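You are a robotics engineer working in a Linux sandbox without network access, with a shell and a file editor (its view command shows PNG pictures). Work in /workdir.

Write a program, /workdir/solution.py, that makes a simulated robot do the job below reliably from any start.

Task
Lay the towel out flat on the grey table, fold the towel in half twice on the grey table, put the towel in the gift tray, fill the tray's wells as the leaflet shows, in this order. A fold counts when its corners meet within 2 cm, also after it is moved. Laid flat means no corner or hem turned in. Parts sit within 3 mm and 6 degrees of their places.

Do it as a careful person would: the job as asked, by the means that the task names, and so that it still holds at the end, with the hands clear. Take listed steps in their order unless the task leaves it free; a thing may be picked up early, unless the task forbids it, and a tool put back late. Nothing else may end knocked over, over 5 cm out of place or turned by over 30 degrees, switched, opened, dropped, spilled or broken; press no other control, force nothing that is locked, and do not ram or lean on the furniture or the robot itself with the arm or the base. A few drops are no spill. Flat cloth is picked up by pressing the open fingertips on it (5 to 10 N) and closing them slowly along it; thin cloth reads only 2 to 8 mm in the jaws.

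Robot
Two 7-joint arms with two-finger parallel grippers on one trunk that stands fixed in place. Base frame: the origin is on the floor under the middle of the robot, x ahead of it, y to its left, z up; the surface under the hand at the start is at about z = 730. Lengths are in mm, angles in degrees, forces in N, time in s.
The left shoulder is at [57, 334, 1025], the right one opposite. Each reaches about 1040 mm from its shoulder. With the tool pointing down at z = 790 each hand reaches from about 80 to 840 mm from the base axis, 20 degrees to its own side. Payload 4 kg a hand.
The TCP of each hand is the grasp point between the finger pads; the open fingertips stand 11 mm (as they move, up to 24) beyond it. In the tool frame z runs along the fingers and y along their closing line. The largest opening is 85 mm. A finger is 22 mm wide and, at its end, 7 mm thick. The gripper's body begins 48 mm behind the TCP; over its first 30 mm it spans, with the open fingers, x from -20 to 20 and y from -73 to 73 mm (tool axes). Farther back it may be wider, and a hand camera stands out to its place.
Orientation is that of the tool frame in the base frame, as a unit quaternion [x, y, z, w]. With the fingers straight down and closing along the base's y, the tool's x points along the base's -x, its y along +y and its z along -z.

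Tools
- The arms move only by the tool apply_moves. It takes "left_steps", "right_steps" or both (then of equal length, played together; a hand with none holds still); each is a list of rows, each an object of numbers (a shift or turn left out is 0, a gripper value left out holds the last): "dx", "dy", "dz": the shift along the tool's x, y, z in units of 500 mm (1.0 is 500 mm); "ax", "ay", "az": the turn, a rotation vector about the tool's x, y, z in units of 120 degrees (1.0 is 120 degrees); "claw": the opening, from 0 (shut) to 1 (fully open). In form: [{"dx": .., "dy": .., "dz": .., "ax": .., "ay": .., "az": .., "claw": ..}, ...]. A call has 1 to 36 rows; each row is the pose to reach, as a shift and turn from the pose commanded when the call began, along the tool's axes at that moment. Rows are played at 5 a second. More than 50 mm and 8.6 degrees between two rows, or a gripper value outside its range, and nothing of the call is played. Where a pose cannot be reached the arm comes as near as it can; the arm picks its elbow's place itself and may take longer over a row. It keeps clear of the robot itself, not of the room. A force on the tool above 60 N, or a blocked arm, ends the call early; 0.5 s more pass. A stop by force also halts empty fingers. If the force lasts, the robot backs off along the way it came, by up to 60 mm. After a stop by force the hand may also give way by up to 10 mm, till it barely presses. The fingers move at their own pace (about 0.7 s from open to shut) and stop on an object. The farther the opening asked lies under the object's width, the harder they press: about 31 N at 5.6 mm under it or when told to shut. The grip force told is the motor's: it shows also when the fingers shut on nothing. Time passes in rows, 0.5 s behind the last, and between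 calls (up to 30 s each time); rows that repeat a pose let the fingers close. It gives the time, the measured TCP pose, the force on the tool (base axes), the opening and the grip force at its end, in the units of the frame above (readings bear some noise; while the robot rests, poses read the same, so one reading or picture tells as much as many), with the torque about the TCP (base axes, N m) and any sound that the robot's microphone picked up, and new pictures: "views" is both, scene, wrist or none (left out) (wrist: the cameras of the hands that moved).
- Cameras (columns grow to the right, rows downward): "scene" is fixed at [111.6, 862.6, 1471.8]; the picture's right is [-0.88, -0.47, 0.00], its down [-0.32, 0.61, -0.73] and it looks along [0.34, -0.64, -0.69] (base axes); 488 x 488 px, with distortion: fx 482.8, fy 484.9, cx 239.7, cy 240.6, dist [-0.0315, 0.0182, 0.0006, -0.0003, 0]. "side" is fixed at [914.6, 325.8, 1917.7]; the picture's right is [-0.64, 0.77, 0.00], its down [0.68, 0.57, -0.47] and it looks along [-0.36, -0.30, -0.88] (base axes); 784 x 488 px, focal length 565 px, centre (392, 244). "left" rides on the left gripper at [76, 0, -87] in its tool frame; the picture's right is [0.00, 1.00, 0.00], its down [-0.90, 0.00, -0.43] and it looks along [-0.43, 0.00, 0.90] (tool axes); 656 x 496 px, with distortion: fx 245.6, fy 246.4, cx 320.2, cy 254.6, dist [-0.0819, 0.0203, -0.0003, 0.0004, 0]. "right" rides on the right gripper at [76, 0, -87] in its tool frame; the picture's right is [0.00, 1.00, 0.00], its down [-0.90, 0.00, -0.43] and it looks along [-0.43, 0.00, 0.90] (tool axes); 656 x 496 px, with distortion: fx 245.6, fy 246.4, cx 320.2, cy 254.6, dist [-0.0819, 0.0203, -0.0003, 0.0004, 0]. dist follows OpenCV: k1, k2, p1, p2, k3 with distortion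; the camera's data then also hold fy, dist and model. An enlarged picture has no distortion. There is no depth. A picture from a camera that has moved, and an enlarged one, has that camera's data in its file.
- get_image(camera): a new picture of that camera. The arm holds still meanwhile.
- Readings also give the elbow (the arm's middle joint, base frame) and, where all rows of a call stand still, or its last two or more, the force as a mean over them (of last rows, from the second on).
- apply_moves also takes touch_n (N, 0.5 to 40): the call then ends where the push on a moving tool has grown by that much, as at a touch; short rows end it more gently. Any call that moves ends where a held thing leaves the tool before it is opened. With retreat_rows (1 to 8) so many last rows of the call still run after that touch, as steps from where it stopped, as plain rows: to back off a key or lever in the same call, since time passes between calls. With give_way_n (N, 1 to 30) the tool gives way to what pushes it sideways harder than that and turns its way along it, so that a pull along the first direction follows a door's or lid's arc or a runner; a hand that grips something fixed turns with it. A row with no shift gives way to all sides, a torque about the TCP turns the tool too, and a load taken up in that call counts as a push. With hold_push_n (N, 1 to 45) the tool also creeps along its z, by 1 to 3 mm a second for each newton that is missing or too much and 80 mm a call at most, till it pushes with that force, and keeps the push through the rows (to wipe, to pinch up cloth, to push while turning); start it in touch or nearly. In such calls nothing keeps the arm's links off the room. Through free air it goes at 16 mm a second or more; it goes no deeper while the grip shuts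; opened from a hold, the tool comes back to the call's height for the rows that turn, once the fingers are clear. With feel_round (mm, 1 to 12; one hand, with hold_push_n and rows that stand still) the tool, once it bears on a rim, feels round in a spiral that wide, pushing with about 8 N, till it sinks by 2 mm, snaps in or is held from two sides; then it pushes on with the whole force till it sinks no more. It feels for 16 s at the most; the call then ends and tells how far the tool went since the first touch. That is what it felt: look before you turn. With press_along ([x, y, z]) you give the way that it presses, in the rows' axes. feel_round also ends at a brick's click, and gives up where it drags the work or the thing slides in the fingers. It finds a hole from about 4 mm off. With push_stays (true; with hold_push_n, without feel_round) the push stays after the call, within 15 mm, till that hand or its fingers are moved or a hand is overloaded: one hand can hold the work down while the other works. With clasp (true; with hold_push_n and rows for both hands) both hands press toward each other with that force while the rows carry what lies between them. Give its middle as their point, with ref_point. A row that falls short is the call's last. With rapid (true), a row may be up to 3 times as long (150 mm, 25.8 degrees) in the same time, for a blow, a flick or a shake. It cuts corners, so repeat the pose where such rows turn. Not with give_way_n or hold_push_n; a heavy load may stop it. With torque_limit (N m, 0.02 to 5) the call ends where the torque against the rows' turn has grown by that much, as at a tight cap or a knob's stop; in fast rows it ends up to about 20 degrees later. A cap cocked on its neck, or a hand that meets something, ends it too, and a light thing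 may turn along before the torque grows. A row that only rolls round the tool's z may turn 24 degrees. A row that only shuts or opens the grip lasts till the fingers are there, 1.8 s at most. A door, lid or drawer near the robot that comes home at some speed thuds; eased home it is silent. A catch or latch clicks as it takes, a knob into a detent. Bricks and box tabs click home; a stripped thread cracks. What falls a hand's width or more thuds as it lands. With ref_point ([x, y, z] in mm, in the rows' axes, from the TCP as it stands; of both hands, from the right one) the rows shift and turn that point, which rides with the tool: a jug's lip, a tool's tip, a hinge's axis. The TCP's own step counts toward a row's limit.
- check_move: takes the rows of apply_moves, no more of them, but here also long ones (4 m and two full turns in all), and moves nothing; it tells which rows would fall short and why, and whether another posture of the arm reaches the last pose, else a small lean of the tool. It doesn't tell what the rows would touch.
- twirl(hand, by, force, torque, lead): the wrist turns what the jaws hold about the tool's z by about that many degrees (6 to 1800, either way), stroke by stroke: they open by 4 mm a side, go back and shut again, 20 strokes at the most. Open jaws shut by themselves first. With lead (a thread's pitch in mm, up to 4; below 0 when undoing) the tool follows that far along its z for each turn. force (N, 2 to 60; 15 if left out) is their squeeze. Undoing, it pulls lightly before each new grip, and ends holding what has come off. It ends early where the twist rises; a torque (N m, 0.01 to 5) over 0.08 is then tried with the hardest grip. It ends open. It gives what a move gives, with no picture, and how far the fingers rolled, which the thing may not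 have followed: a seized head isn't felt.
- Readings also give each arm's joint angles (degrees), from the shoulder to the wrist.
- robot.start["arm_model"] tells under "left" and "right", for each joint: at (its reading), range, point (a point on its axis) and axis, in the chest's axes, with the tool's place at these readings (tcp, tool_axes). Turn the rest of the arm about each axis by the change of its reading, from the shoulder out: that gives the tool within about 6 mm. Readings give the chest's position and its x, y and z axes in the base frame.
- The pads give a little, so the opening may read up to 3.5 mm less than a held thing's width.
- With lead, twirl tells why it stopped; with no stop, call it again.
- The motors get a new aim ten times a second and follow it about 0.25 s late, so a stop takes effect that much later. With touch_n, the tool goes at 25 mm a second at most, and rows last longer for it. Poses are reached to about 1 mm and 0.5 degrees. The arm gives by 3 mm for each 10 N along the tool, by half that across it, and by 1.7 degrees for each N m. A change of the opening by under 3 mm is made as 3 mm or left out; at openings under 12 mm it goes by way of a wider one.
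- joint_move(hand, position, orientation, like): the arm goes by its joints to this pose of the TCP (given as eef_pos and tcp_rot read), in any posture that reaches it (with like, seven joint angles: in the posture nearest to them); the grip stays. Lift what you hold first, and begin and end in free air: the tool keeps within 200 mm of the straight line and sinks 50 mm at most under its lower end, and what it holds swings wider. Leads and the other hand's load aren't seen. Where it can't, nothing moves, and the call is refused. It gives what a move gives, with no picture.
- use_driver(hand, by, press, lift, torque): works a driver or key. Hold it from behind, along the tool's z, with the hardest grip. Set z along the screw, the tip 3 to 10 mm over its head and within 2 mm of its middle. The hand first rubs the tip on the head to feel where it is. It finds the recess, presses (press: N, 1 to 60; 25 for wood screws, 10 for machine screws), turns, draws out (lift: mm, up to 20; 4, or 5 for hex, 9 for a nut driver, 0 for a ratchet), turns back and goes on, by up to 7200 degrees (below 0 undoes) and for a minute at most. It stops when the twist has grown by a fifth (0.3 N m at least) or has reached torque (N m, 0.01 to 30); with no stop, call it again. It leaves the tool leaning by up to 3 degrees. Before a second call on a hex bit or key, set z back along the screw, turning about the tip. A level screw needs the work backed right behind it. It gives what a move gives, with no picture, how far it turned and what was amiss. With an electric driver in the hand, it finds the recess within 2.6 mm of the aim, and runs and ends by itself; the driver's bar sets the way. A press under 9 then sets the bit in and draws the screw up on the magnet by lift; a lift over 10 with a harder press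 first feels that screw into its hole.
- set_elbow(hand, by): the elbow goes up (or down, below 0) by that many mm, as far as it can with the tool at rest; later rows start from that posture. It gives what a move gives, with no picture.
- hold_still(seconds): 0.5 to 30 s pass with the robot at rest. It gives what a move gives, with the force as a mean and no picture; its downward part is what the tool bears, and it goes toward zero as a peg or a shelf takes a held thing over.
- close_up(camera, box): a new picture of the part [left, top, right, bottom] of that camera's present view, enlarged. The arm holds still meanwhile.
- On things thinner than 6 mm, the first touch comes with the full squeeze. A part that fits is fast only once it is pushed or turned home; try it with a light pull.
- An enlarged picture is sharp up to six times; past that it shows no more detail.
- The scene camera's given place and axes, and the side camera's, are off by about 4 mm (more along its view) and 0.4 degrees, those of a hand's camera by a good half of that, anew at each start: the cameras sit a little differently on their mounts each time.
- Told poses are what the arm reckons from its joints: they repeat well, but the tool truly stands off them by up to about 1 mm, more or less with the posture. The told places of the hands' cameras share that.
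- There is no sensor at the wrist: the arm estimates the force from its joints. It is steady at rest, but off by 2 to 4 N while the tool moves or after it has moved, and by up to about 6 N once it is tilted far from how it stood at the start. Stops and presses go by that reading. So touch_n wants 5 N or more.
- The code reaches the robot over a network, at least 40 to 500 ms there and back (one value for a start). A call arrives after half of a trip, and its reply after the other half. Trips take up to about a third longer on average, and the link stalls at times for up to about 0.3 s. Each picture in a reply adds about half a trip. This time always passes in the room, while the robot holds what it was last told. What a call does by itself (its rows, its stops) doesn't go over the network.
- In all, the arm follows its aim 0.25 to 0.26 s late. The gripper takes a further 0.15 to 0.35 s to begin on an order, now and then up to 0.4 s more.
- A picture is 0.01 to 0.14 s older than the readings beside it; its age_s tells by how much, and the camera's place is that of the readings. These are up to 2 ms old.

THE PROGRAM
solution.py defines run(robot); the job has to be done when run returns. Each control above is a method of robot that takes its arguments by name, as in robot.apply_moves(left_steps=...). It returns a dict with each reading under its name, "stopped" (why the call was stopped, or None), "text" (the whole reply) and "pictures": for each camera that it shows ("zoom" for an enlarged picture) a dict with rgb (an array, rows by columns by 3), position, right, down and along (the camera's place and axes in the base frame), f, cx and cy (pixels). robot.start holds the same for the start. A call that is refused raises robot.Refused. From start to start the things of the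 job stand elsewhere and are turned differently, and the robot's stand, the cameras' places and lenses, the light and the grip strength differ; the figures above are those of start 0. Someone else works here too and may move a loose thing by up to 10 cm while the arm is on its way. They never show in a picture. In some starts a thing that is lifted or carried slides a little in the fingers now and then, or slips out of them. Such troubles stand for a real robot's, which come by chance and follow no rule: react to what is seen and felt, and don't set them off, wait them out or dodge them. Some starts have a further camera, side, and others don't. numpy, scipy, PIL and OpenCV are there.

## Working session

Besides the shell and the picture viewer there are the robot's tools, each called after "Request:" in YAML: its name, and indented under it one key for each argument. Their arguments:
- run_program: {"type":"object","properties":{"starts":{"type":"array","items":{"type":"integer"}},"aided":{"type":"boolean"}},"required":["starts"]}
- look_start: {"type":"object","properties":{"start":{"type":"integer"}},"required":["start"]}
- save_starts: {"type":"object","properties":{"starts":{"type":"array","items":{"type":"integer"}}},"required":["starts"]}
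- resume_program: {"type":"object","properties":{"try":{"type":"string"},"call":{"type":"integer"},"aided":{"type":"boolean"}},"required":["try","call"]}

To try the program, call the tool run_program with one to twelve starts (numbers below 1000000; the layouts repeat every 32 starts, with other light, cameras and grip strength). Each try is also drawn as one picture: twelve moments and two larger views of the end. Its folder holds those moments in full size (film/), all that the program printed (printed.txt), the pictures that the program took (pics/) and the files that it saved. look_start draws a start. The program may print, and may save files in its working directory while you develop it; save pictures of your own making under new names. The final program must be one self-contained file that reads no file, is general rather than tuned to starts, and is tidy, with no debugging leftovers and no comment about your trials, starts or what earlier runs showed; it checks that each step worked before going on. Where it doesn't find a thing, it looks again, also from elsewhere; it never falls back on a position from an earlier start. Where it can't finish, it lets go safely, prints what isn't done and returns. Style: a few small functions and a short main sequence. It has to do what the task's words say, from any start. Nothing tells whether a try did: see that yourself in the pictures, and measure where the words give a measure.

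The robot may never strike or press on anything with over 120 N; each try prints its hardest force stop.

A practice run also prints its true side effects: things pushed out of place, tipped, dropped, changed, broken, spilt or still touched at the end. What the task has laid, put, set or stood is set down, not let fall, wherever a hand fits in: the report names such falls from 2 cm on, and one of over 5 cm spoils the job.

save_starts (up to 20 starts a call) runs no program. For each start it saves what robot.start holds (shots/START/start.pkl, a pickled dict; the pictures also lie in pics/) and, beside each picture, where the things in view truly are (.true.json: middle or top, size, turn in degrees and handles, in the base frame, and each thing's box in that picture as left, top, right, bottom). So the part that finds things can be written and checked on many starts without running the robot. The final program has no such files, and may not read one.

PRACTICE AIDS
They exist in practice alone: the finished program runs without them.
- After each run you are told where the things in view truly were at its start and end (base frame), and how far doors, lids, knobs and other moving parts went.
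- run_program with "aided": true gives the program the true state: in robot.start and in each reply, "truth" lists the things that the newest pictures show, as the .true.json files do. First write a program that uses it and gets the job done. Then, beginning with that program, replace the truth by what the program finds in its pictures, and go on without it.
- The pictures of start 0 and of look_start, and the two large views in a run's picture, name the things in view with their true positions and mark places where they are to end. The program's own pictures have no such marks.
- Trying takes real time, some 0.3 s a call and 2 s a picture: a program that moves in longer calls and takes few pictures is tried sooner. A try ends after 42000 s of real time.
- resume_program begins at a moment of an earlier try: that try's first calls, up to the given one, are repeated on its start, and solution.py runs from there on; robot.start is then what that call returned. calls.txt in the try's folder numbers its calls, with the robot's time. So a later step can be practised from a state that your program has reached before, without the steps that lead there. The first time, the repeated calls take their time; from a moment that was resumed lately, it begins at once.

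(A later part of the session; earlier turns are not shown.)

View /workdir/dev/m.png

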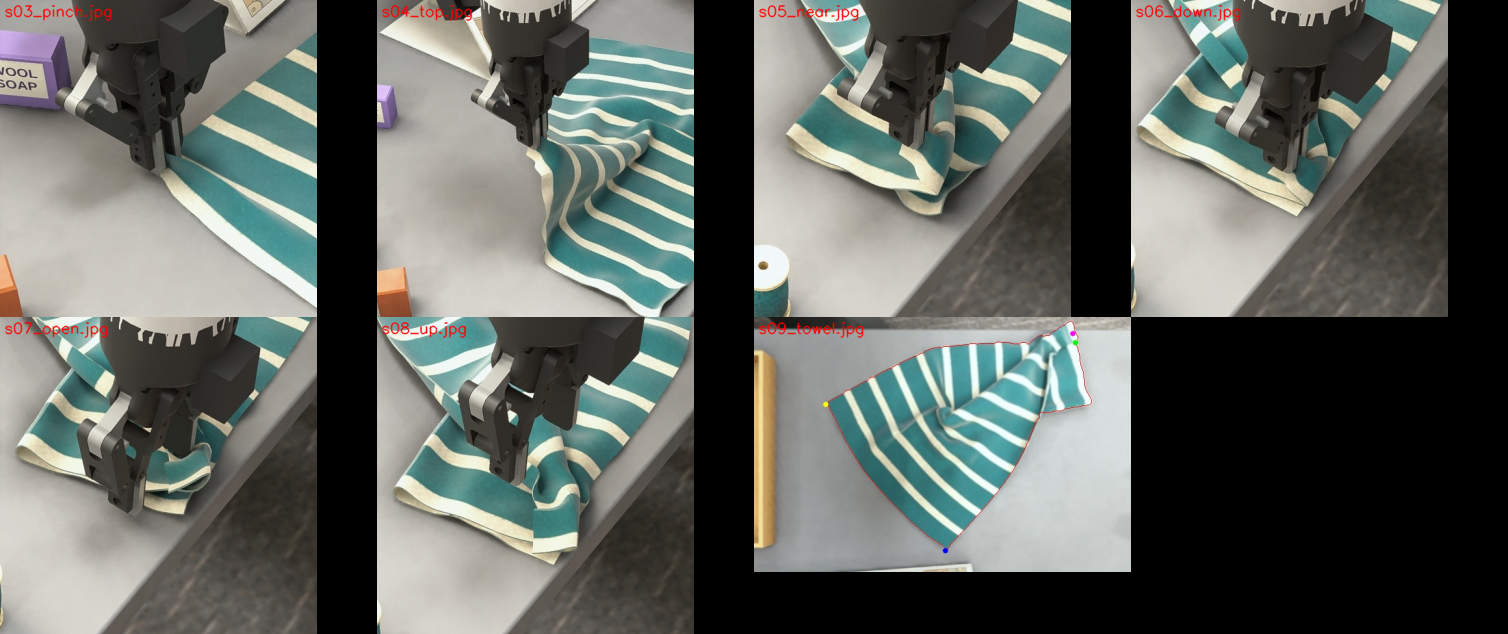

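```bash
cd /workdir; wc -l src/* dev/*.py; cat src/a_core.py
```

```text
   324 src/a_core.py
   118 src/b_site.py
   384 src/c_cloth.py
   143 src/d_seeparts.py
   289 src/e_parts.py
    34 src/f_main.py
   133 dev/base.py
   137 dev/dbg.py
    30 dev/e1.py
    19 dev/e2.py
    16 dev/e3.py
    19 dev/e4.py
    12 dev/e5.py
    26 dev/kin.py
    16 dev/mont.py
    11 dev/summ.py
    19 dev/summ2.py
    25 dev/t1.py
    15 dev/t2.py
    11 dev/t3.py
    13 dev/t4.py
    17 dev/t5.py
    17 dev/t6.py
    13 dev/t7.py
    28 dev/t8.py
    13 dev/tm.py
     7 dev/x1.py
    31 dev/x2.py
    14 dev/x3.py
    24 dev/x4.py
    20 dev/x5.py
    18 dev/x6.py
    11 dev/x7.py
    20 dev/x8.py
    19 dev/x9.py
    19 dev/xh.py
  2065 total
"""Lays the towel out, folds it twice, puts it in the gift tray and fills the tray's wells.

Lengths are in mm and angles in degrees, in the base frame. A pose is the array
[x, y, z, yaw, lean along x, lean along y] of a hand whose fingers point down; its
place is that of the shut fingertips.
"""
import itertools

import cv2
import numpy as np
from scipy import ndimage, optimize
from scipy.spatial.transform import Rotation

BOTH = ("left", "right")
OTHER = {"left": "right", "right": "left"}
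SIDE = {"left": 1, "right": -1}
SHOULDER = {"left": np.array([57, 334, 1025]), "right": np.array([57, -334, 1025])}
REACH = (265, 722)           # from the shoulder to the wrist's middle
UPPER_ARM, FOREARM, WRIST_BEND = 420, 314, 113
TIP = 24.5                   # from the TCP to the shut fingertips
WRIST = 310 + TIP            # from the wrist's middle to the shut fingertips
CAMERA = (76, 87 + TIP)      # a hand's camera stands this far beside and behind them
FINGER = ((13, (41, 52), 100), (15, (41, 72), 62), (21, (41, 76), 45))   # half width, y span, z from the camera
ELBOW_UP = [0, 20, 0, 80, 0, 80, 0]
TABLE = 730
X, Y = np.array([1., 0.]), np.array([0., 1.])


class Failed(Exception):
    """A step did not work out."""


# ---------------------------------------------------------------- geometry

def unit(v):
    return np.asarray(v, float) / max(np.linalg.norm(v), 1e-9)


def length(v):
    return np.linalg.norm(v, axis=-1)


def heading(angle):
    return np.array([np.cos(np.radians(angle)), np.sin(np.radians(angle))])


def bearing(v):
    return np.degrees(np.arctan2(v[1], v[0]))


def across(v):
    return np.array([-v[1], v[0]])


def turning(angle):
    return np.array([heading(angle), heading(angle + 90)]).T


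def nearest(angle, to, period=360):
    """The angle, less whole periods, that is nearest to another."""
    return to + (angle - to + period / 2) % period - period / 2


def pose(xy, z, yaw=0., lean=(0., 0.)):
    return np.array([xy[0], xy[1], z, yaw, lean[0], lean[1]], float)


def shifted(p, xy=(0, 0), z=0):
    return p + pose(xy, z)


def leaning(lean):
    return Rotation.from_rotvec([lean[1], -lean[0], 0], degrees=True)


def axes(p):
    """The tool's x, y and z at a pose, as columns."""
    turn = leaning(p[4:]) * Rotation.from_euler("z", p[3], degrees=True)
    return turn.as_matrix() @ np.diag([-1., 1., -1.])


def reaches(hand, p):
    """Whether the arm gets to a pose with its elbow up and its wrist not bent to the limit."""
    wrist = p[:3] - WRIST * axes(p)[:, 2] - SHOULDER[hand]
    out, far = length(wrist[:2]), length(wrist)
    if out < REACH[0] or far > REACH[1]:
        return False
    slope = np.arctan2(wrist[2], out) - np.arccos((FOREARM ** 2 + far ** 2 - UPPER_ARM ** 2) / (2 * FOREARM * far))
    return np.append(np.cos(slope) * unit(wrist[:2]), np.sin(slope)) @ axes(p)[:, 2] > np.cos(np.radians(WRIST_BEND))


def in_reach(hand, p, way=None):
    """The pose, leaning no more than the arm needs to get there (along a given way, or radially)."""
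    way = unit(p[:2] - SHOULDER[hand][:2]) if way is None else way
    leans = (p + pose((0, 0), 0, 0, way * angle) for angle in sorted(range(-44, 45, 2), key=abs))
    return next((q for q in leans if reaches(hand, q)), p)


def easy_yaw(hand, xy):
    """The yaw in the middle of the wrist's range, with the camera facing away from the shoulder."""
    return bearing(np.subtract(xy[:2], SHOULDER[hand][:2])) + 180 * SIDE[hand]


def maximise(score, start, step):
    options = {"initial_simplex": np.vstack([start, start + step * np.eye(len(start))]), "xatol": .02, "maxfev": 400}
    return optimize.minimize(lambda v: -score(v), start, method="Nelder-Mead", options=options).x


# ---------------------------------------------------------------- pictures

def project(cam, points):
    """Pixels of points in a picture."""
    v = np.asarray(points, float) - cam["position"]
    depth = np.maximum(v @ cam["along"], 1)
    x, y = v @ cam["right"] / depth, v @ cam["down"] / depth
    k1, k2 = cam.get("dist", (0, 0))[:2]
    r2 = x * x + y * y
    gain = 1 + k1 * r2 + k2 * r2 * r2
    return np.stack([cam["cx"] + cam["f"] * gain * x, cam["cy"] + cam.get("fy", cam["f"]) * gain * y], -1)


def shades(cam, image, xy, z):
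    """Values of an image made from a picture, at places on a level plane."""
    pixel = project(cam, np.column_stack([xy, np.broadcast_to(z, len(xy))]))
    return ndimage.map_coordinates(image, pixel.T[::-1], order=1, mode="nearest")


def past_fingers(cam):
    """The pixels of a hand's picture that its open fingers leave free."""
    free = np.ones(cam["rgb"].shape[:2], np.uint8)
    tool = np.array([[0, -.9, -.43], [1, 0, 0], [0, -.43, .9]]) @ [cam["right"], cam["down"], cam["along"]]
    for side in (1, -1):
        finger = [(x * half - CAMERA[0], y * side, z) for half, ys, z in FINGER for x in (1, -1) for y in ys]
        cv2.fillConvexPoly(free, cv2.convexHull(project(cam, cam["position"] + finger @ tool).astype(np.int32)), 0)
    return free


class Plan:
    """A picture as seen from straight above on a level plane; columns run along x, rows along y."""

    def __init__(self, cam, low, high, z, scale=1.):
        self.cam, self.low, self.z, self.scale = cam, np.asarray(low, float), z, scale
        x, y = np.meshgrid(*(np.arange(a, b, 1 / scale) for a, b in zip(low, high)))
        self.xy = np.dstack([x, y])
        pixel = project(cam, np.dstack([x, y, np.full_like(x, z)])).astype(np.float32)
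        self.rgb = cv2.remap(cam["rgb"], pixel, None, cv2.INTER_LINEAR, borderMode=cv2.BORDER_REPLICATE)
        self.seen = cv2.remap(past_fingers(cam), pixel, None, cv2.INTER_NEAREST) > 0

    def places(self, pixels):
        return self.low + np.reshape(pixels, (-1, 2)) / self.scale

    def shows_whole(self, patch):
        return not (morph(np.pad(patch, 1), cv2.MORPH_DILATE, 2) & ~np.pad(self.seen, 1)).any()

    def at(self, image, xy):
        """Values of an image of this plan at places."""
        pixel = (np.asarray(xy) - self.low) * self.scale
        return ndimage.map_coordinates(image.astype(np.float32), [pixel[..., 1], pixel[..., 0]], order=1)


def tints(rgb, grey=None):
    """Log brightness, and the log of red and blue over green, all against the table's grey."""
    r, g, b = np.moveaxis(np.log(blurred(rgb, .8) + 6), -1, 0)
    maps = np.array([g, r - g, b - g])
    if grey is None:
        grey = (abs(maps[1]) < .3) & (abs(maps[2]) < .3) & (g > np.log(50))
    return maps - np.median(maps[:, grey], axis=1)[:, None, None]


def blurred(image, sigma):
    return cv2.GaussianBlur(image.astype(np.float32), (0, 0), sigma)


def disc(radius):
    return cv2.getStructuringElement(cv2.MORPH_ELLIPSE, (2 * int(radius) + 1,) * 2)


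def morph(image, operation, radius):
    if image.dtype == bool:
        return cv2.morphologyEx(image.astype(np.uint8), operation, disc(radius)) > 0
    return cv2.morphologyEx(image, operation, disc(radius))


def blobs(mask, least=1):
    """The connected patches of a mask, largest first."""
    count, labels, stats, _ = cv2.connectedComponentsWithStats(mask.astype(np.uint8))
    order = sorted(range(1, count), key=lambda i: -stats[i, cv2.CC_STAT_AREA])
    return [labels == i for i in order[:12] if stats[i, cv2.CC_STAT_AREA] >= least]


def outline(mask):
    found, _ = cv2.findContours(mask.astype(np.uint8), cv2.RETR_EXTERNAL, cv2.CHAIN_APPROX_NONE)
    return max(found, key=cv2.contourArea)[:, 0]


# ---------------------------------------------------------------- the robot

class Hands:
    """Moves the two hands through poses and takes pictures with their cameras."""

    def __init__(self, robot):
        self.robot, self.now = robot, robot.start
        self.aim, self.lens = {}, {}
        for hand in BOTH:
            wrist_turn = SIDE[hand] * self.now[hand + "_joint angles"][6]
            self.aim[hand] = self.measured(hand, easy_yaw(hand, self.now[hand + "_eef_pos"]) - wrist_turn)

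    def untwist(self):
        """Brings arms whose shoulders have wound backward into the usual posture."""
        for hand in BOTH:
            swing, bend = self.now[hand + "_joint angles"][:2]
            if bend < 0 or abs(swing) > 110:
                self.lift([hand], max(1, TABLE + 340 - self.aim[hand][2]))
                place = [400, float(np.clip(self.aim[hand][1] * SIDE[hand], 300, 650) * SIDE[hand]), TABLE + 380]
                try:
                    self.now = self.robot.joint_move(hand=hand, position=place, orientation=[1, 0, 0, 0], like=ELBOW_UP)
                except self.robot.Refused as refusal:
                    print(f"The {hand} arm keeps its posture: {refusal}")
                self.aim[hand] = self.measured(hand, 180 * SIDE[hand])

    def measured(self, hand, near_yaw):
        turn = Rotation.from_quat(self.now[hand + "_tcp_rot"])
        z = turn.apply([0, 0, 1])
        lean = unit(z[:2]) * np.degrees(np.arccos(np.clip(-z[2], -1, 1)))
        yaw = bearing((leaning(lean).inv() * turn).apply([-1, 0, 0]))
        return np.array([*(self.now[hand + "_eef_pos"] + TIP * z), nearest(yaw, near_yaw), *lean])

    def width(self, hand):
        return self.now[hand + "_width"]

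    def force(self, hand):
        return np.array(self.now[hand + "_contact_force"])

    def move(self, ways, step=45, claw=None, wait=0, **options):
        """Leads hands through their lists of poses in step; returns why they stopped early, or None."""
        ways = {hand: np.vstack([self.aim[hand], way]) for hand, way in ways.items()}
        rows = {hand: [] for hand in ways}
        for k in range(1, max(map(len, ways.values()), default=0)):
            legs = [way[k] - way[k - 1] for way in ways.values()]
            count = max(max(length(d[:3]) / step, length(d[3:]) / 8) for d in legs)
            for hand, way in ways.items():
                rows[hand] += list(np.linspace(way[k - 1], way[k], max(1, int(np.ceil(count))) + 1)[1:])
        rows = {hand: part + part[-1:] * wait for hand, part in rows.items()}
        for first in range(0, max(map(len, rows.values()), default=0), 36):
            stopped = self.play({hand: part[first:first + 36] for hand, part in rows.items()}, claw, options)
            if stopped:
                return stopped

    def play(self, rows, claw, options):
        steps = {hand + "_steps": [self.row(hand, p, claw) for p in part] for hand, part in rows.items()}
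        self.now = self.robot.apply_moves(**steps, **options)
        reached = {hand: self.measured(hand, (self.aim[hand][3] + part[-1][3]) / 2) for hand, part in rows.items()}
        off = [reached[hand] - part[-1] for hand, part in rows.items()]
        short = any(length(d[:3]) > 12 or length(d[3:]) > 4 for d in off)
        astray = self.now["stopped"] or short or "hold_push_n" in options
        self.aim.update(reached if astray else {hand: part[-1] for hand, part in rows.items()})
        return self.now["stopped"] or ("fell short" if short else None)

    def row(self, hand, p, claw):
        frame = axes(self.aim[hand])
        shift = frame.T @ (p[:3] - self.aim[hand][:3] - TIP * (axes(p) - frame)[:, 2]) / 500
        turn = Rotation.from_matrix(frame.T @ axes(p)).as_rotvec(degrees=True) / 120
        row = dict(zip(("dx", "dy", "dz", "ax", "ay", "az"), map(float, [*shift, *turn])))
        return row if claw is None else {**row, "claw": min(1., claw / 85)}

    def grip(self, which, claw):
        """Opens or shuts the fingers and waits till they stand still."""
        self.move({hand: self.aim[hand] for hand in which}, claw=claw, wait=3)
        for _ in range(3):
            before = [self.width(hand) for hand in which]
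            if all(abs(width - claw) < 4 for width in before):
                return
            self.move({hand: self.aim[hand] for hand in which})
            if np.allclose(before, [self.width(hand) for hand in which], atol=.5):
                return

    def lift(self, which, by, **options):
        return self.move({hand: in_reach(hand, shifted(self.aim[hand], z=by)) for hand in which}, **options)

    def out_of_way(self, hand, y):
        """The goal, if it needs one, that takes the other hand clear of a hand at this y."""
        other = OTHER[hand]
        aside = in_reach(other, pose((380, y + 420 * SIDE[other]), TABLE + 290, 180 * SIDE[other]))
        return {other: aside} if (self.aim[other][1] - y) * SIDE[other] < 380 else {}

    def travel(self, goals, height=TABLE + 110, claw=None):
        """Up to a safe height, over to the goals and down to them; a hand with no goal stands aside."""
        if len(goals) == 1:
            (hand, goal), = goals.items()
            goals = {**goals, **self.out_of_way(hand, goal[1])}
        ways = {}
        for hand, goal in goals.items():
            start = self.aim[hand]
            ways[hand] = [in_reach(hand, shifted(start, z=max(0, height - start[2]))),
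                          in_reach(hand, shifted(goal, z=max(0, height - goal[2]))), goal]
        return self.move(ways, claw=claw)

    def look(self, hand, low, high, height, z=TABLE, turn=0):
        """An enlarged picture of a rectangle from a camera this high above the table."""
        self.untwist()
        yaw = 180 * SIDE[hand] + turn
        xy = np.add(low, high) / 2 + (CAMERA[0] - .15 * height) * heading(yaw)
        self.travel({hand: in_reach(hand, pose(xy, TABLE + height - CAMERA[1], yaw))}, claw=85)
        return self.zoom(hand, low, high, z)

    def picture(self, hand):
        cam = self.robot.get_image(camera=hand)["pictures"][hand]
        self.lens[hand] = cam, self.measured(hand, 0)
        return cam

    def zoom(self, hand, low, high, z):
        """An enlarged picture of a level rectangle."""
        if hand not in self.lens:
            self.picture(hand)
        cam, then = self.lens[hand]
        here = self.measured(hand, 0)
        corners = np.array([[x, y, z] for x in (low[0], high[0]) for y in (low[1], high[1])])
        pixels = project(cam, (corners - here[:3]) @ axes(here) @ axes(then).T + then[:3])
        size = np.array(cam["rgb"].shape[1::-1])
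        half = size * min(.5, max(np.ptp(pixels, axis=0) / size) / 2)
        middle = np.clip((pixels.min(0) + pixels.max(0)) / 2, half, size - half)
        box = [int(v) for v in (*(middle - half), *(middle + half))]
        return self.robot.close_up(camera=hand, box=box)["pictures"]["zoom"]
```

```bash
cd /workdir; cat src/c_cloth.py
```

```text
# ---------------------------------------------------------------- seeing the towel

TOWEL = np.array([293, 410])
CORNERS = np.array([[-1, -1], [1, -1], [1, 1], [-1, 1]])


class Towel:
    """The towel's outline on a level plane."""

    def __init__(self, cam, low, high, z=TABLE + 3):
        self.plan = Plan(cam, low, high, z)
        maps = tints(self.plan.rgb)
        self.teal = morph((maps[1] < -.3) & (maps[2] > -.25) & self.plan.seen, cv2.MORPH_OPEN, 1)
        bodies = blobs(morph(self.teal, cv2.MORPH_CLOSE, 11), 3000)
        self.mask = None
        if bodies:
            self.trace(bodies[0], maps)

    def trace(self, body, maps):
        """Adds the pale stripes and hems to the teal body."""
        around = morph(body, cv2.MORPH_DILATE, 30)
        table = ~morph(body, cv2.MORPH_DILATE, 12) & (abs(maps[1:]) < .2).all(0)
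        _, red, blue = (image - blurred(image * table, 20) / (blurred(table, 20) + 1e-6) for image in maps)
        narrow = morph(maps[0], cv2.MORPH_TOPHAT, 12)
        stripes = (narrow > .13) & (maps[0] > .12) | (narrow - blue > .17) & (blue < -.05) & (narrow > .03)
        mask = around & ((red < -.17) & (blue > -.25) | stripes & (blue > -.35) & (red < .15))
        mask = morph(morph(mask, cv2.MORPH_CLOSE, 3), cv2.MORPH_OPEN, 2) | morph(body, cv2.MORPH_ERODE, 4)
        self.body, self.mask = body, ndimage.binary_fill_holes(blobs(mask)[0])
        self.ring = self.plan.places(outline(self.mask))
        self.middle = self.plan.xy[self.mask].mean(0)
        self.share = self.mask.sum() / TOWEL.prod()

    def spot(self, site, tip, along, depth):
        """Where to pinch close to a tip so that both fingers, closing across a way, bear on cloth."""
        grid = np.dstack(np.meshgrid(np.arange(-34, 35), np.arange(-34, 35)))
        patch = (abs(grid @ along) < 13) & (abs(grid @ across(along)) < 31)
        cover = cv2.filter2D(self.mask.astype(np.float32), -1, patch / patch.sum())
        x, y = np.moveaxis(self.plan.xy, -1, 0)
        free = self.mask & (x > site.near + 15) & (x < site.far) & (y > site.right + 28 + 22 * abs(along[0]))
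        merit = cover - .008 * abs(length(self.plan.xy - tip) - depth) + 9 * free
        return self.plan.xy.reshape(-1, 2)[merit.argmax()]

    def tips(self):
        return cv2.approxPolyDP(cv2.convexHull(self.ring.astype(np.float32)), 5, True)[:, 0].astype(float)

    def long_hem(self):
        """Which points of the outline the stripes meet squarely."""
        dy, dx = np.gradient(cv2.GaussianBlur(self.teal.astype(np.float32), (0, 0), 1.5))
        ways = (dx + 1j * dy) ** 2 * morph(self.mask, cv2.MORPH_ERODE, 6)
        real, imag, total = (self.plan.at(cv2.GaussianBlur(part, (0, 0), 12), self.ring)
                             for part in (ways.real, ways.imag, abs(ways)))
        along = (np.roll(self.ring, -20, 0) - np.roll(self.ring, 20, 0)) @ (1, 1j)
        return ((real - 1j * imag) * np.exp(2j * np.angle(along))).real > .7 * total

    def corners(self):
        """Where the sides of a four-sided outline meet, from the near right corner on by the far right one."""
        frame = turning(nearest(cv2.minAreaRect(self.ring.astype(np.float32))[2], 0, 90))
        corners = []
        for signs in CORNERS:
            local = self.ring @ frame * signs
            away, lines = local.max(0) - local, []
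            for k in (0, 1):
                side = (away[:, k] > np.maximum(away[:, 1 - k], 15)) & (away[:, k] < 100) & (away[:, 1 - k] < 70)
                lines.append(cv2.fitLine(self.ring[side].astype(np.float32), cv2.DIST_L1, 0, .01, .01).reshape(2, 2)
                             if side.sum() > 10 else np.array([frame[:, k], self.middle]))
            normals = np.array([across(way) for way, _ in lines])
            corners.append(np.linalg.lstsq(normals, [n @ line[1] for n, line in zip(normals, lines)], rcond=None)[0])
        return np.array(corners)

    def is_oblong(self, size, under, over):
        """Whether the outline has four sharp corners and sides of about these lengths."""
        corners = self.corners()
        excess = length(corners - np.roll(corners, -1, 0)) - np.tile(size, 2)
        blunt = max(length(self.ring - corner).min() for corner in corners)
        return -under < excess.min() and excess.max() < over and blunt < 12


def see_towel(hands, site, height=430, turn=0):
    """The towel on the table, looked for farther afield if it is not where it is worked on."""
    for wider, aside in ((0, 0), (90, 0), (90, 220)):
        low, high = (site.near - 20, site.right - 30 + aside), (site.far + 30 + wider, site.right + 550 + aside)
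        towel = Towel(hands.look("left" if low[1] > -275 else "right", low, high, height, turn=turn), low, high)
        if towel.mask is not None:
            return towel
    raise Failed("the towel was not found on the table")


def exact_corners(hands, site):
    """The towel's corners as seen with the hand turned both ways, which evens out how its camera is mounted."""
    return np.mean([see_towel(hands, site, 480, turn).corners() for turn in (-90, 90)], axis=0)


def best_tips(towel, side):
    """Two tips that likely end a long hem, if possible on a given side, and whether the whole hem shows.

    With no side given, or no such hem, they are the tips farthest apart.
    """
    chords = np.roll(towel.ring, -15, 0) - np.roll(towel.ring, 15, 0)
    hem, choices = length(chords) / 30 * towel.long_hem(), []
    for tips in map(np.array, itertools.combinations(towel.tips(), 2)):
        span, along = length(tips[1] - tips[0]), unit(tips[1] - tips[0])
        on, off = ((towel.ring - tips[0]) @ np.array([along, across(along)]).T).T
        from_end = np.minimum(on, span - on)
        seen = hem * (abs(chords @ along) > .88 * length(chords)) * (abs(off) < 12 + .35 * np.minimum(from_end, 110))
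        merit = 2 * seen[from_end < 80].sum() + seen.sum() / 2 - abs(span - 400) + .3 * (tips.mean(0) - towel.middle) @ side
        choices.append((merit if span > 270 and side.any() else span - 900, tips, seen.sum() > 320))
    return max(choices, key=lambda choice: choice[0])[1:]


# ---------------------------------------------------------------- handling the towel

def on_cloth(hand, xy, up, yaw, lean=(0, 0)):
    """The pose with both fingertips this far above the table; it leans only across their closing line."""
    p = in_reach(hand, pose(xy, TABLE + up, yaw, lean), heading(yaw))
    return shifted(p, z=6 * np.sin(np.radians(length(p[4:]))))


def pair_of(first, second, up):
    """Poses for the hands at two places, closing across the line between them; close together, they keep back to back."""
    out = unit(first - second)
    if (out[1] if abs(out[1]) > .35 else out[0] * (first + second)[1]) < 0:
        first, second, out = second, first, -out
    span, poses = length(first - second), {}
    for hand, xy, way in (("left", first, -out), ("right", second, out)):
        easy = easy_yaw(hand, xy)
        yaw = nearest(bearing(way), easy)
        if span > 290 or abs(yaw - easy) > 165:
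            yaw = nearest(yaw, easy + (nearest(bearing(out), 90) - 90) / 2, 180)
        poses[hand] = on_cloth(hand, xy, up, yaw, 7 * way * (span < 170))
    return poses


def holding(hands):
    return [hand for hand in BOTH if 1 < hands.width(hand) < 15]


def pinch(hands, spots, opening=48):
    """Presses the fingertips on the cloth and shuts them; returns whether all these hands hold it."""
    if hands.travel({hand: shifted(p, z=40) for hand, p in spots.items()}, claw=opening):
        return False
    if hands.move({hand: [shifted(p, z=up) for up in (20, 6, 1, 0)] for hand, p in spots.items()}, step=25, wait=1):
        return False
    hands.grip(spots, 0)
    return set(spots) <= set(holding(hands))


def let_go(hands, which, opening=40):
    hands.move({hand: hands.aim[hand] for hand in which}, claw=opening)
    hands.lift([hand for hand in which if hands.aim[hand][2] < TABLE + 200], 70, step=25)


def take_tips(hands, site, towel, tips):
    for depth, up in ((0, -1.5), (35, -3)):
        spots = pair_of(*(towel.spot(site, tip, unit(tips[0] - tips[1]), depth) for tip in tips), up)
        if length(spots["left"][:2] - spots["right"][:2]) < 120 or not all(map(reaches, BOTH, spots.values())):
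            return False
        if pinch(hands, spots):
            return True
        let_go(hands, BOTH)
    return False


def gap_of(hands):
    return hands.aim["left"][:2] - hands.aim["right"][:2]


def lead(hands, path, step=25):
    """Leads both hands along (middle, height, gap from the right hand to the left one, lean)."""
    ways, before = {hand: [] for hand in BOTH}, bearing(gap_of(hands))
    for (middle, up, gap, lean), hand in itertools.product(path, BOTH):
        yaw = hands.aim[hand][3] + nearest(bearing(gap) - before, 0)
        apart = -7 * SIDE[hand] * unit(gap) * (length(gap) < 170)
        p = pose(middle + SIDE[hand] * gap / 2, TABLE + up, yaw, lean + apart)
        ways[hand].append(in_reach(hand, in_reach(hand, p, across(unit(gap)))))
    return hands.move(ways, step=step)


def hang_up(hands, site):
    """Lifts the towel clear of the table, with the hands side by side."""
    gap, middle = gap_of(hands), (hands.aim["left"][:2] + hands.aim["right"][:2]) / 2
    turn = nearest(90 - bearing(gap), 0)
    return lead(hands, [(middle + t * (site.middle - middle), 100 + 250 * t, turning(t * turn) @ gap, 0 * X)
                        for t in (0, .33, .67, 1)], 35)


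def stretch(hands, most):
    """Parts the hands step by step till the cloth begins to pull."""
    pulls = []
    while length(gap_of(hands)) < most and len(holding(hands)) == 2:
        if hands.move({hand: shifted(hands.aim[hand], 6 * SIDE[hand] * Y) for hand in BOTH}, wait=1):
            return
        pulls.append((hands.force("right") - hands.force("left"))[1] / 2)
        D.pulls.append('%d:%.1f'%(length(gap_of(hands)),pulls[-1]))
        if pulls[-1] > np.median(pulls) + 2.5:
            return


def lay_down(hands, site, to_edge):
    """Draws the hanging towel out on the table; a hem led over the near edge drops there and so cannot stay turned in."""
    gap = gap_of(hands)
    y = max(site.middle[1], site.right + 50 + gap[1] / 2)
    if to_edge:
        path = [(site.near + x, up, 0, lean) for x, up, lean in ((330, 310, 0), (330, 275, 0), (235, 215, 0),
                                                                 (15, 25, -12), (-10, 14, -15))]
    else:
        path = [(max(220, site.far - x), up, slack, 0) for x, up, slack in ((375, 310, 0), (375, 275, 0), (280, 215, 0),
                                                                            (60, 15, 0), (40, 3, 40))]
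    return lead(hands, [(np.array([x, y]), up, gap - slack * Y, lean * X) for x, up, slack, lean in path], 30)


def trail(hands, site, hand):
    """Lets the towel hang from one hand and lays it down, so that the corner that hung lowest comes to lie bare."""
    way, yaw = -SIDE[hand] * Y, nearest(90, easy_yaw(hand, site.middle), 180)
    path = [in_reach(hand, pose(site.middle + on * way, TABLE + up, yaw))
            for on, up in ((-230, 490), (-215, 420), (-140, 330), (150, 20), (170, 3))]
    let_go(hands, [OTHER[hand]])
    hands.travel({hand: hands.aim[hand], **hands.out_of_way(hand, path[-1][1])})
    hands.move({hand: path}, step=30)


def set_down(hands, site):
    """Lets go of the towel, lowering it first if it hangs."""
    held = holding(hands)
    if held and max(hands.aim[hand][2] for hand in held) > TABLE + 20:
        hands.move({hand: in_reach(hand, pose(np.maximum(hands.aim[hand][:2], (site.near + 60, site.right + 40)),
                                              TABLE + 12, hands.aim[hand][3])) for hand in held}, step=20)
    let_go(hands, BOTH)


def shake_out(hands, site, towel):
    """Takes as few layers as it can at the far left tip and lets the others fall open."""
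    tip = max(towel.tips(), key=sum)
    xy = towel.spot(site, tip, Y, 0)
    hand = "left" if xy[1] > -200 else "right"
    for up in (6, 3.5, 1, -2):
        if pinch(hands, {hand: on_cloth(hand, xy, up, nearest(90, easy_yaw(hand, xy), 180))}):
            trail(hands, site, hand)
            break
    set_down(hands, site)


def spread(hands, site, towel, side):
    """Lifts the towel by two tips and lays it down; returns the side of the hem that trailed, or zeros."""
    tips, whole_hem = best_tips(towel, side)
    if not take_tips(hands, site, towel, tips):
        shake_out(hands, site, see_towel(hands, site))
        return 0 * X
    to_edge = whole_hem and (towel.middle - tips[0]) @ across(gap_of(hands)) < 0
    if not hang_up(hands, site):
        stretch(hands, length(gap_of(hands)) + 5 if whole_hem else 445)
    if len(holding(hands)) == 2 and not lay_down(hands, site, to_edge):
        let_go(hands, BOTH)
        return X if to_edge else -X
    if holding(hands):
        trail(hands, site, min(holding(hands), key=hands.width))
    set_down(hands, site)
    return 0 * X


def draw_in(hands, site, towel):
    """Slides a towel that hangs over the near edge onto the table, pressing on its far corners."""
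    inner = towel.plan.xy[morph(towel.mask, cv2.MORPH_ERODE, 24)]
    spots = np.array([inner[np.argmax(inner @ (1, side))] for side in (.8, -.8)])
    if length(spots[0] - spots[1]) < 150:
        spots = towel.middle + np.array([75 * Y, -75 * Y])
    goals = spots + np.outer(np.clip(site.far - 42 - spots[:, 0], 5, 140), X)
    path = [pair_of(*xy, up) for xy, up in ((spots, 30), (spots, 15), (spots, 5), (spots, -2), (goals, -2), (goals, 15))]
    hands.travel(path[0], TABLE + 60, claw=30)
    hands.move({hand: [step[hand] for step in path[1:]] for hand in BOTH}, step=15)


def on_table(hands, site):
    """A view of the towel, after drawing in what hangs over the near edge."""
    towel = see_towel(hands, site)
    for _ in range(2):
        if towel.ring[:, 0].min() < site.near + 8 and towel.ring[:, 0].max() < site.far - 25:
            draw_in(hands, site, towel)
            towel = see_towel(hands, site)
    return towel


def lay_flat(hands, site):
    """Spreads the towel pass by pass; returns whether it lies flat."""
    side, to_edge = 0 * X, 0
    for _ in range(10):
        towel = on_table(hands, site)
        if towel.is_oblong(TOWEL, 9, 20):
            return True
        if to_edge == 2:
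            break
        side = spread(hands, site, towel, side)
        to_edge += side[0] > 0
    return False


def pinch_layers(hands, spots, least):
    """Pinches, and does it again more firmly while the far hand, at the open side, holds too thin a wad."""
    far = max(BOTH, key=lambda hand: spots[hand][0])
    for deeper in (0, 1.5, 3):
        if deeper:
            hands.grip(BOTH, 50)
        if pinch(hands, {hand: shifted(p, z=-deeper) for hand, p in spots.items()}) and hands.width(far) > least:
            break
    return len(holding(hands)) == 2


def fold(hands, site, ends, drop, way, goal, layers):
    """Lifts the towel by two places on its middle line and lays the hanging halves down, the crease at a goal."""
    if pinch_layers(hands, pair_of(*ends, -1.5 * layers), 3.3 * (layers - 1)):
        gap = 1.025 * gap_of(hands)
        square = across(way) * np.sign(gap @ across(way)) * length(gap)
        path = [(drop + 55, drop + 25, 0), (drop + 30, drop - 5, 0), (60, 35, 20), (20, 8, 25), (0, 2, 25)]
        if not (lead(hands, [(ends.mean(0), drop + 25, gap, 0 * X)])
                or lead(hands, [(goal - way * back, up, square, -way * lean) for back, up, lean in path])):
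            let_go(hands, BOTH, 30)
            hands.move({hand: in_reach(hand, pose(hands.aim[hand][:2] + SIDE[hand] * 90 * Y, TABLE + 150, hands.aim[hand][3]))
                        for hand in BOTH})
            return
    set_down(hands, site)


def fold_twice(hands, site):
    """Folds the flat towel lengthwise, then across; returns whether both folds came out even."""
    corners = exact_corners(hands, site)
    ends = (corners[[0, 2]] + corners[[1, 3]]) / 2 + 2 * X
    crease = np.array([max(site.near + 25, 330 - .22 * abs(site.middle[1])), site.middle[1]])
    fold(hands, site, ends + np.outer((16, -16), unit(ends[1] - ends[0])), TOWEL[0] / 2, -X, crease, 1)
    if not see_towel(hands, site).is_oblong(TOWEL / (2, 1), 9, 14):
        return False
    corners = exact_corners(hands, site)
    ends = (corners[[0, 1]] + corners[[3, 2]]) / 2
    crease = np.array([site.tray[0] - 20, site.right + 75])
    fold(hands, site, ends + np.outer((11, -18), unit(ends[1] - ends[0])), TOWEL[1] / 2, -Y, crease, 2)
    return see_towel(hands, site).is_oblong(TOWEL / 2, 9, 15)


def to_tray(hands, site):
    """Pinches the folded towel's last crease and draws it low over the rim, so that its layers stay together."""
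    site.measure_tray(hands, 0)
    corners = exact_corners(hands, site)
    along = unit(corners[1] - corners[0])
    xy = corners[:2].mean(0) + 15 * along + 9 * across(along)
    yaw = nearest(bearing(along) + 90, easy_yaw("right", xy), 180)
    if pinch(hands, {"right": on_cloth("right", xy, 1.5, yaw)}, 52):
        yaw += site.tray[2] - bearing(along)
        path = [(xy - 5 * Y, 30), (xy - 30 * Y, 80)]
        path += [(site.in_tray(BED + (0, y)), up) for y, up in ((130, 80), (-68, 80), (-84, 40), (-95, 15), (-96, 7))]
        hands.move({"right": [on_cloth("right", place, up, yaw) for place, up in path]}, step=15)
        for opening in (20, 40):
            hands.move({"right": hands.aim["right"]}, claw=opening)
    let_go(hands, ["right"], 60)
    return lies_in_tray(hands, site)


def towel_at_tray(hands, site):
    middle = site.in_tray(BED)
    return Towel(hands.look("right", middle - 180, middle + 180, 330), middle - 180, middle + 180, TRAY_FLOOR + 8)


def lies_in_tray(hands, site):
    towel = towel_at_tray(hands, site)
    if towel.mask is None:
        return False
    body = site.from_tray(towel.plan.xy[towel.body]) - BED
    sides = np.sort(cv2.minAreaRect(body.astype(np.float32))[1])
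    D.sides = sides, abs(body).max(0)
    return (abs(body).max(0) < (142, 120)).all() and (sides > (130, 168)).all() and (sides < (172, 228)).all()


def out_of_tray(hands, site):
    """Lifts a towel that lies badly in the tray, or on its rim, back onto the table."""
    towel = towel_at_tray(hands, site)
    if towel.mask is not None:
        places = towel.plan.xy[morph(towel.body, cv2.MORPH_ERODE, 8)]
        places = places[(abs(site.from_tray(places) - BED) < (95, 85)).all(-1)]
        if len(places):
            xy = places[places[:, 1].argmax()]
            if any(pinch(hands, {"right": on_cloth("right", xy, up, -90)}) for up in (10, 6)):
                hands.lift(["right"], 300, step=25)
                trail(hands, site, "right")
            set_down(hands, site)
            site.measure_tray(hands, 0)
```

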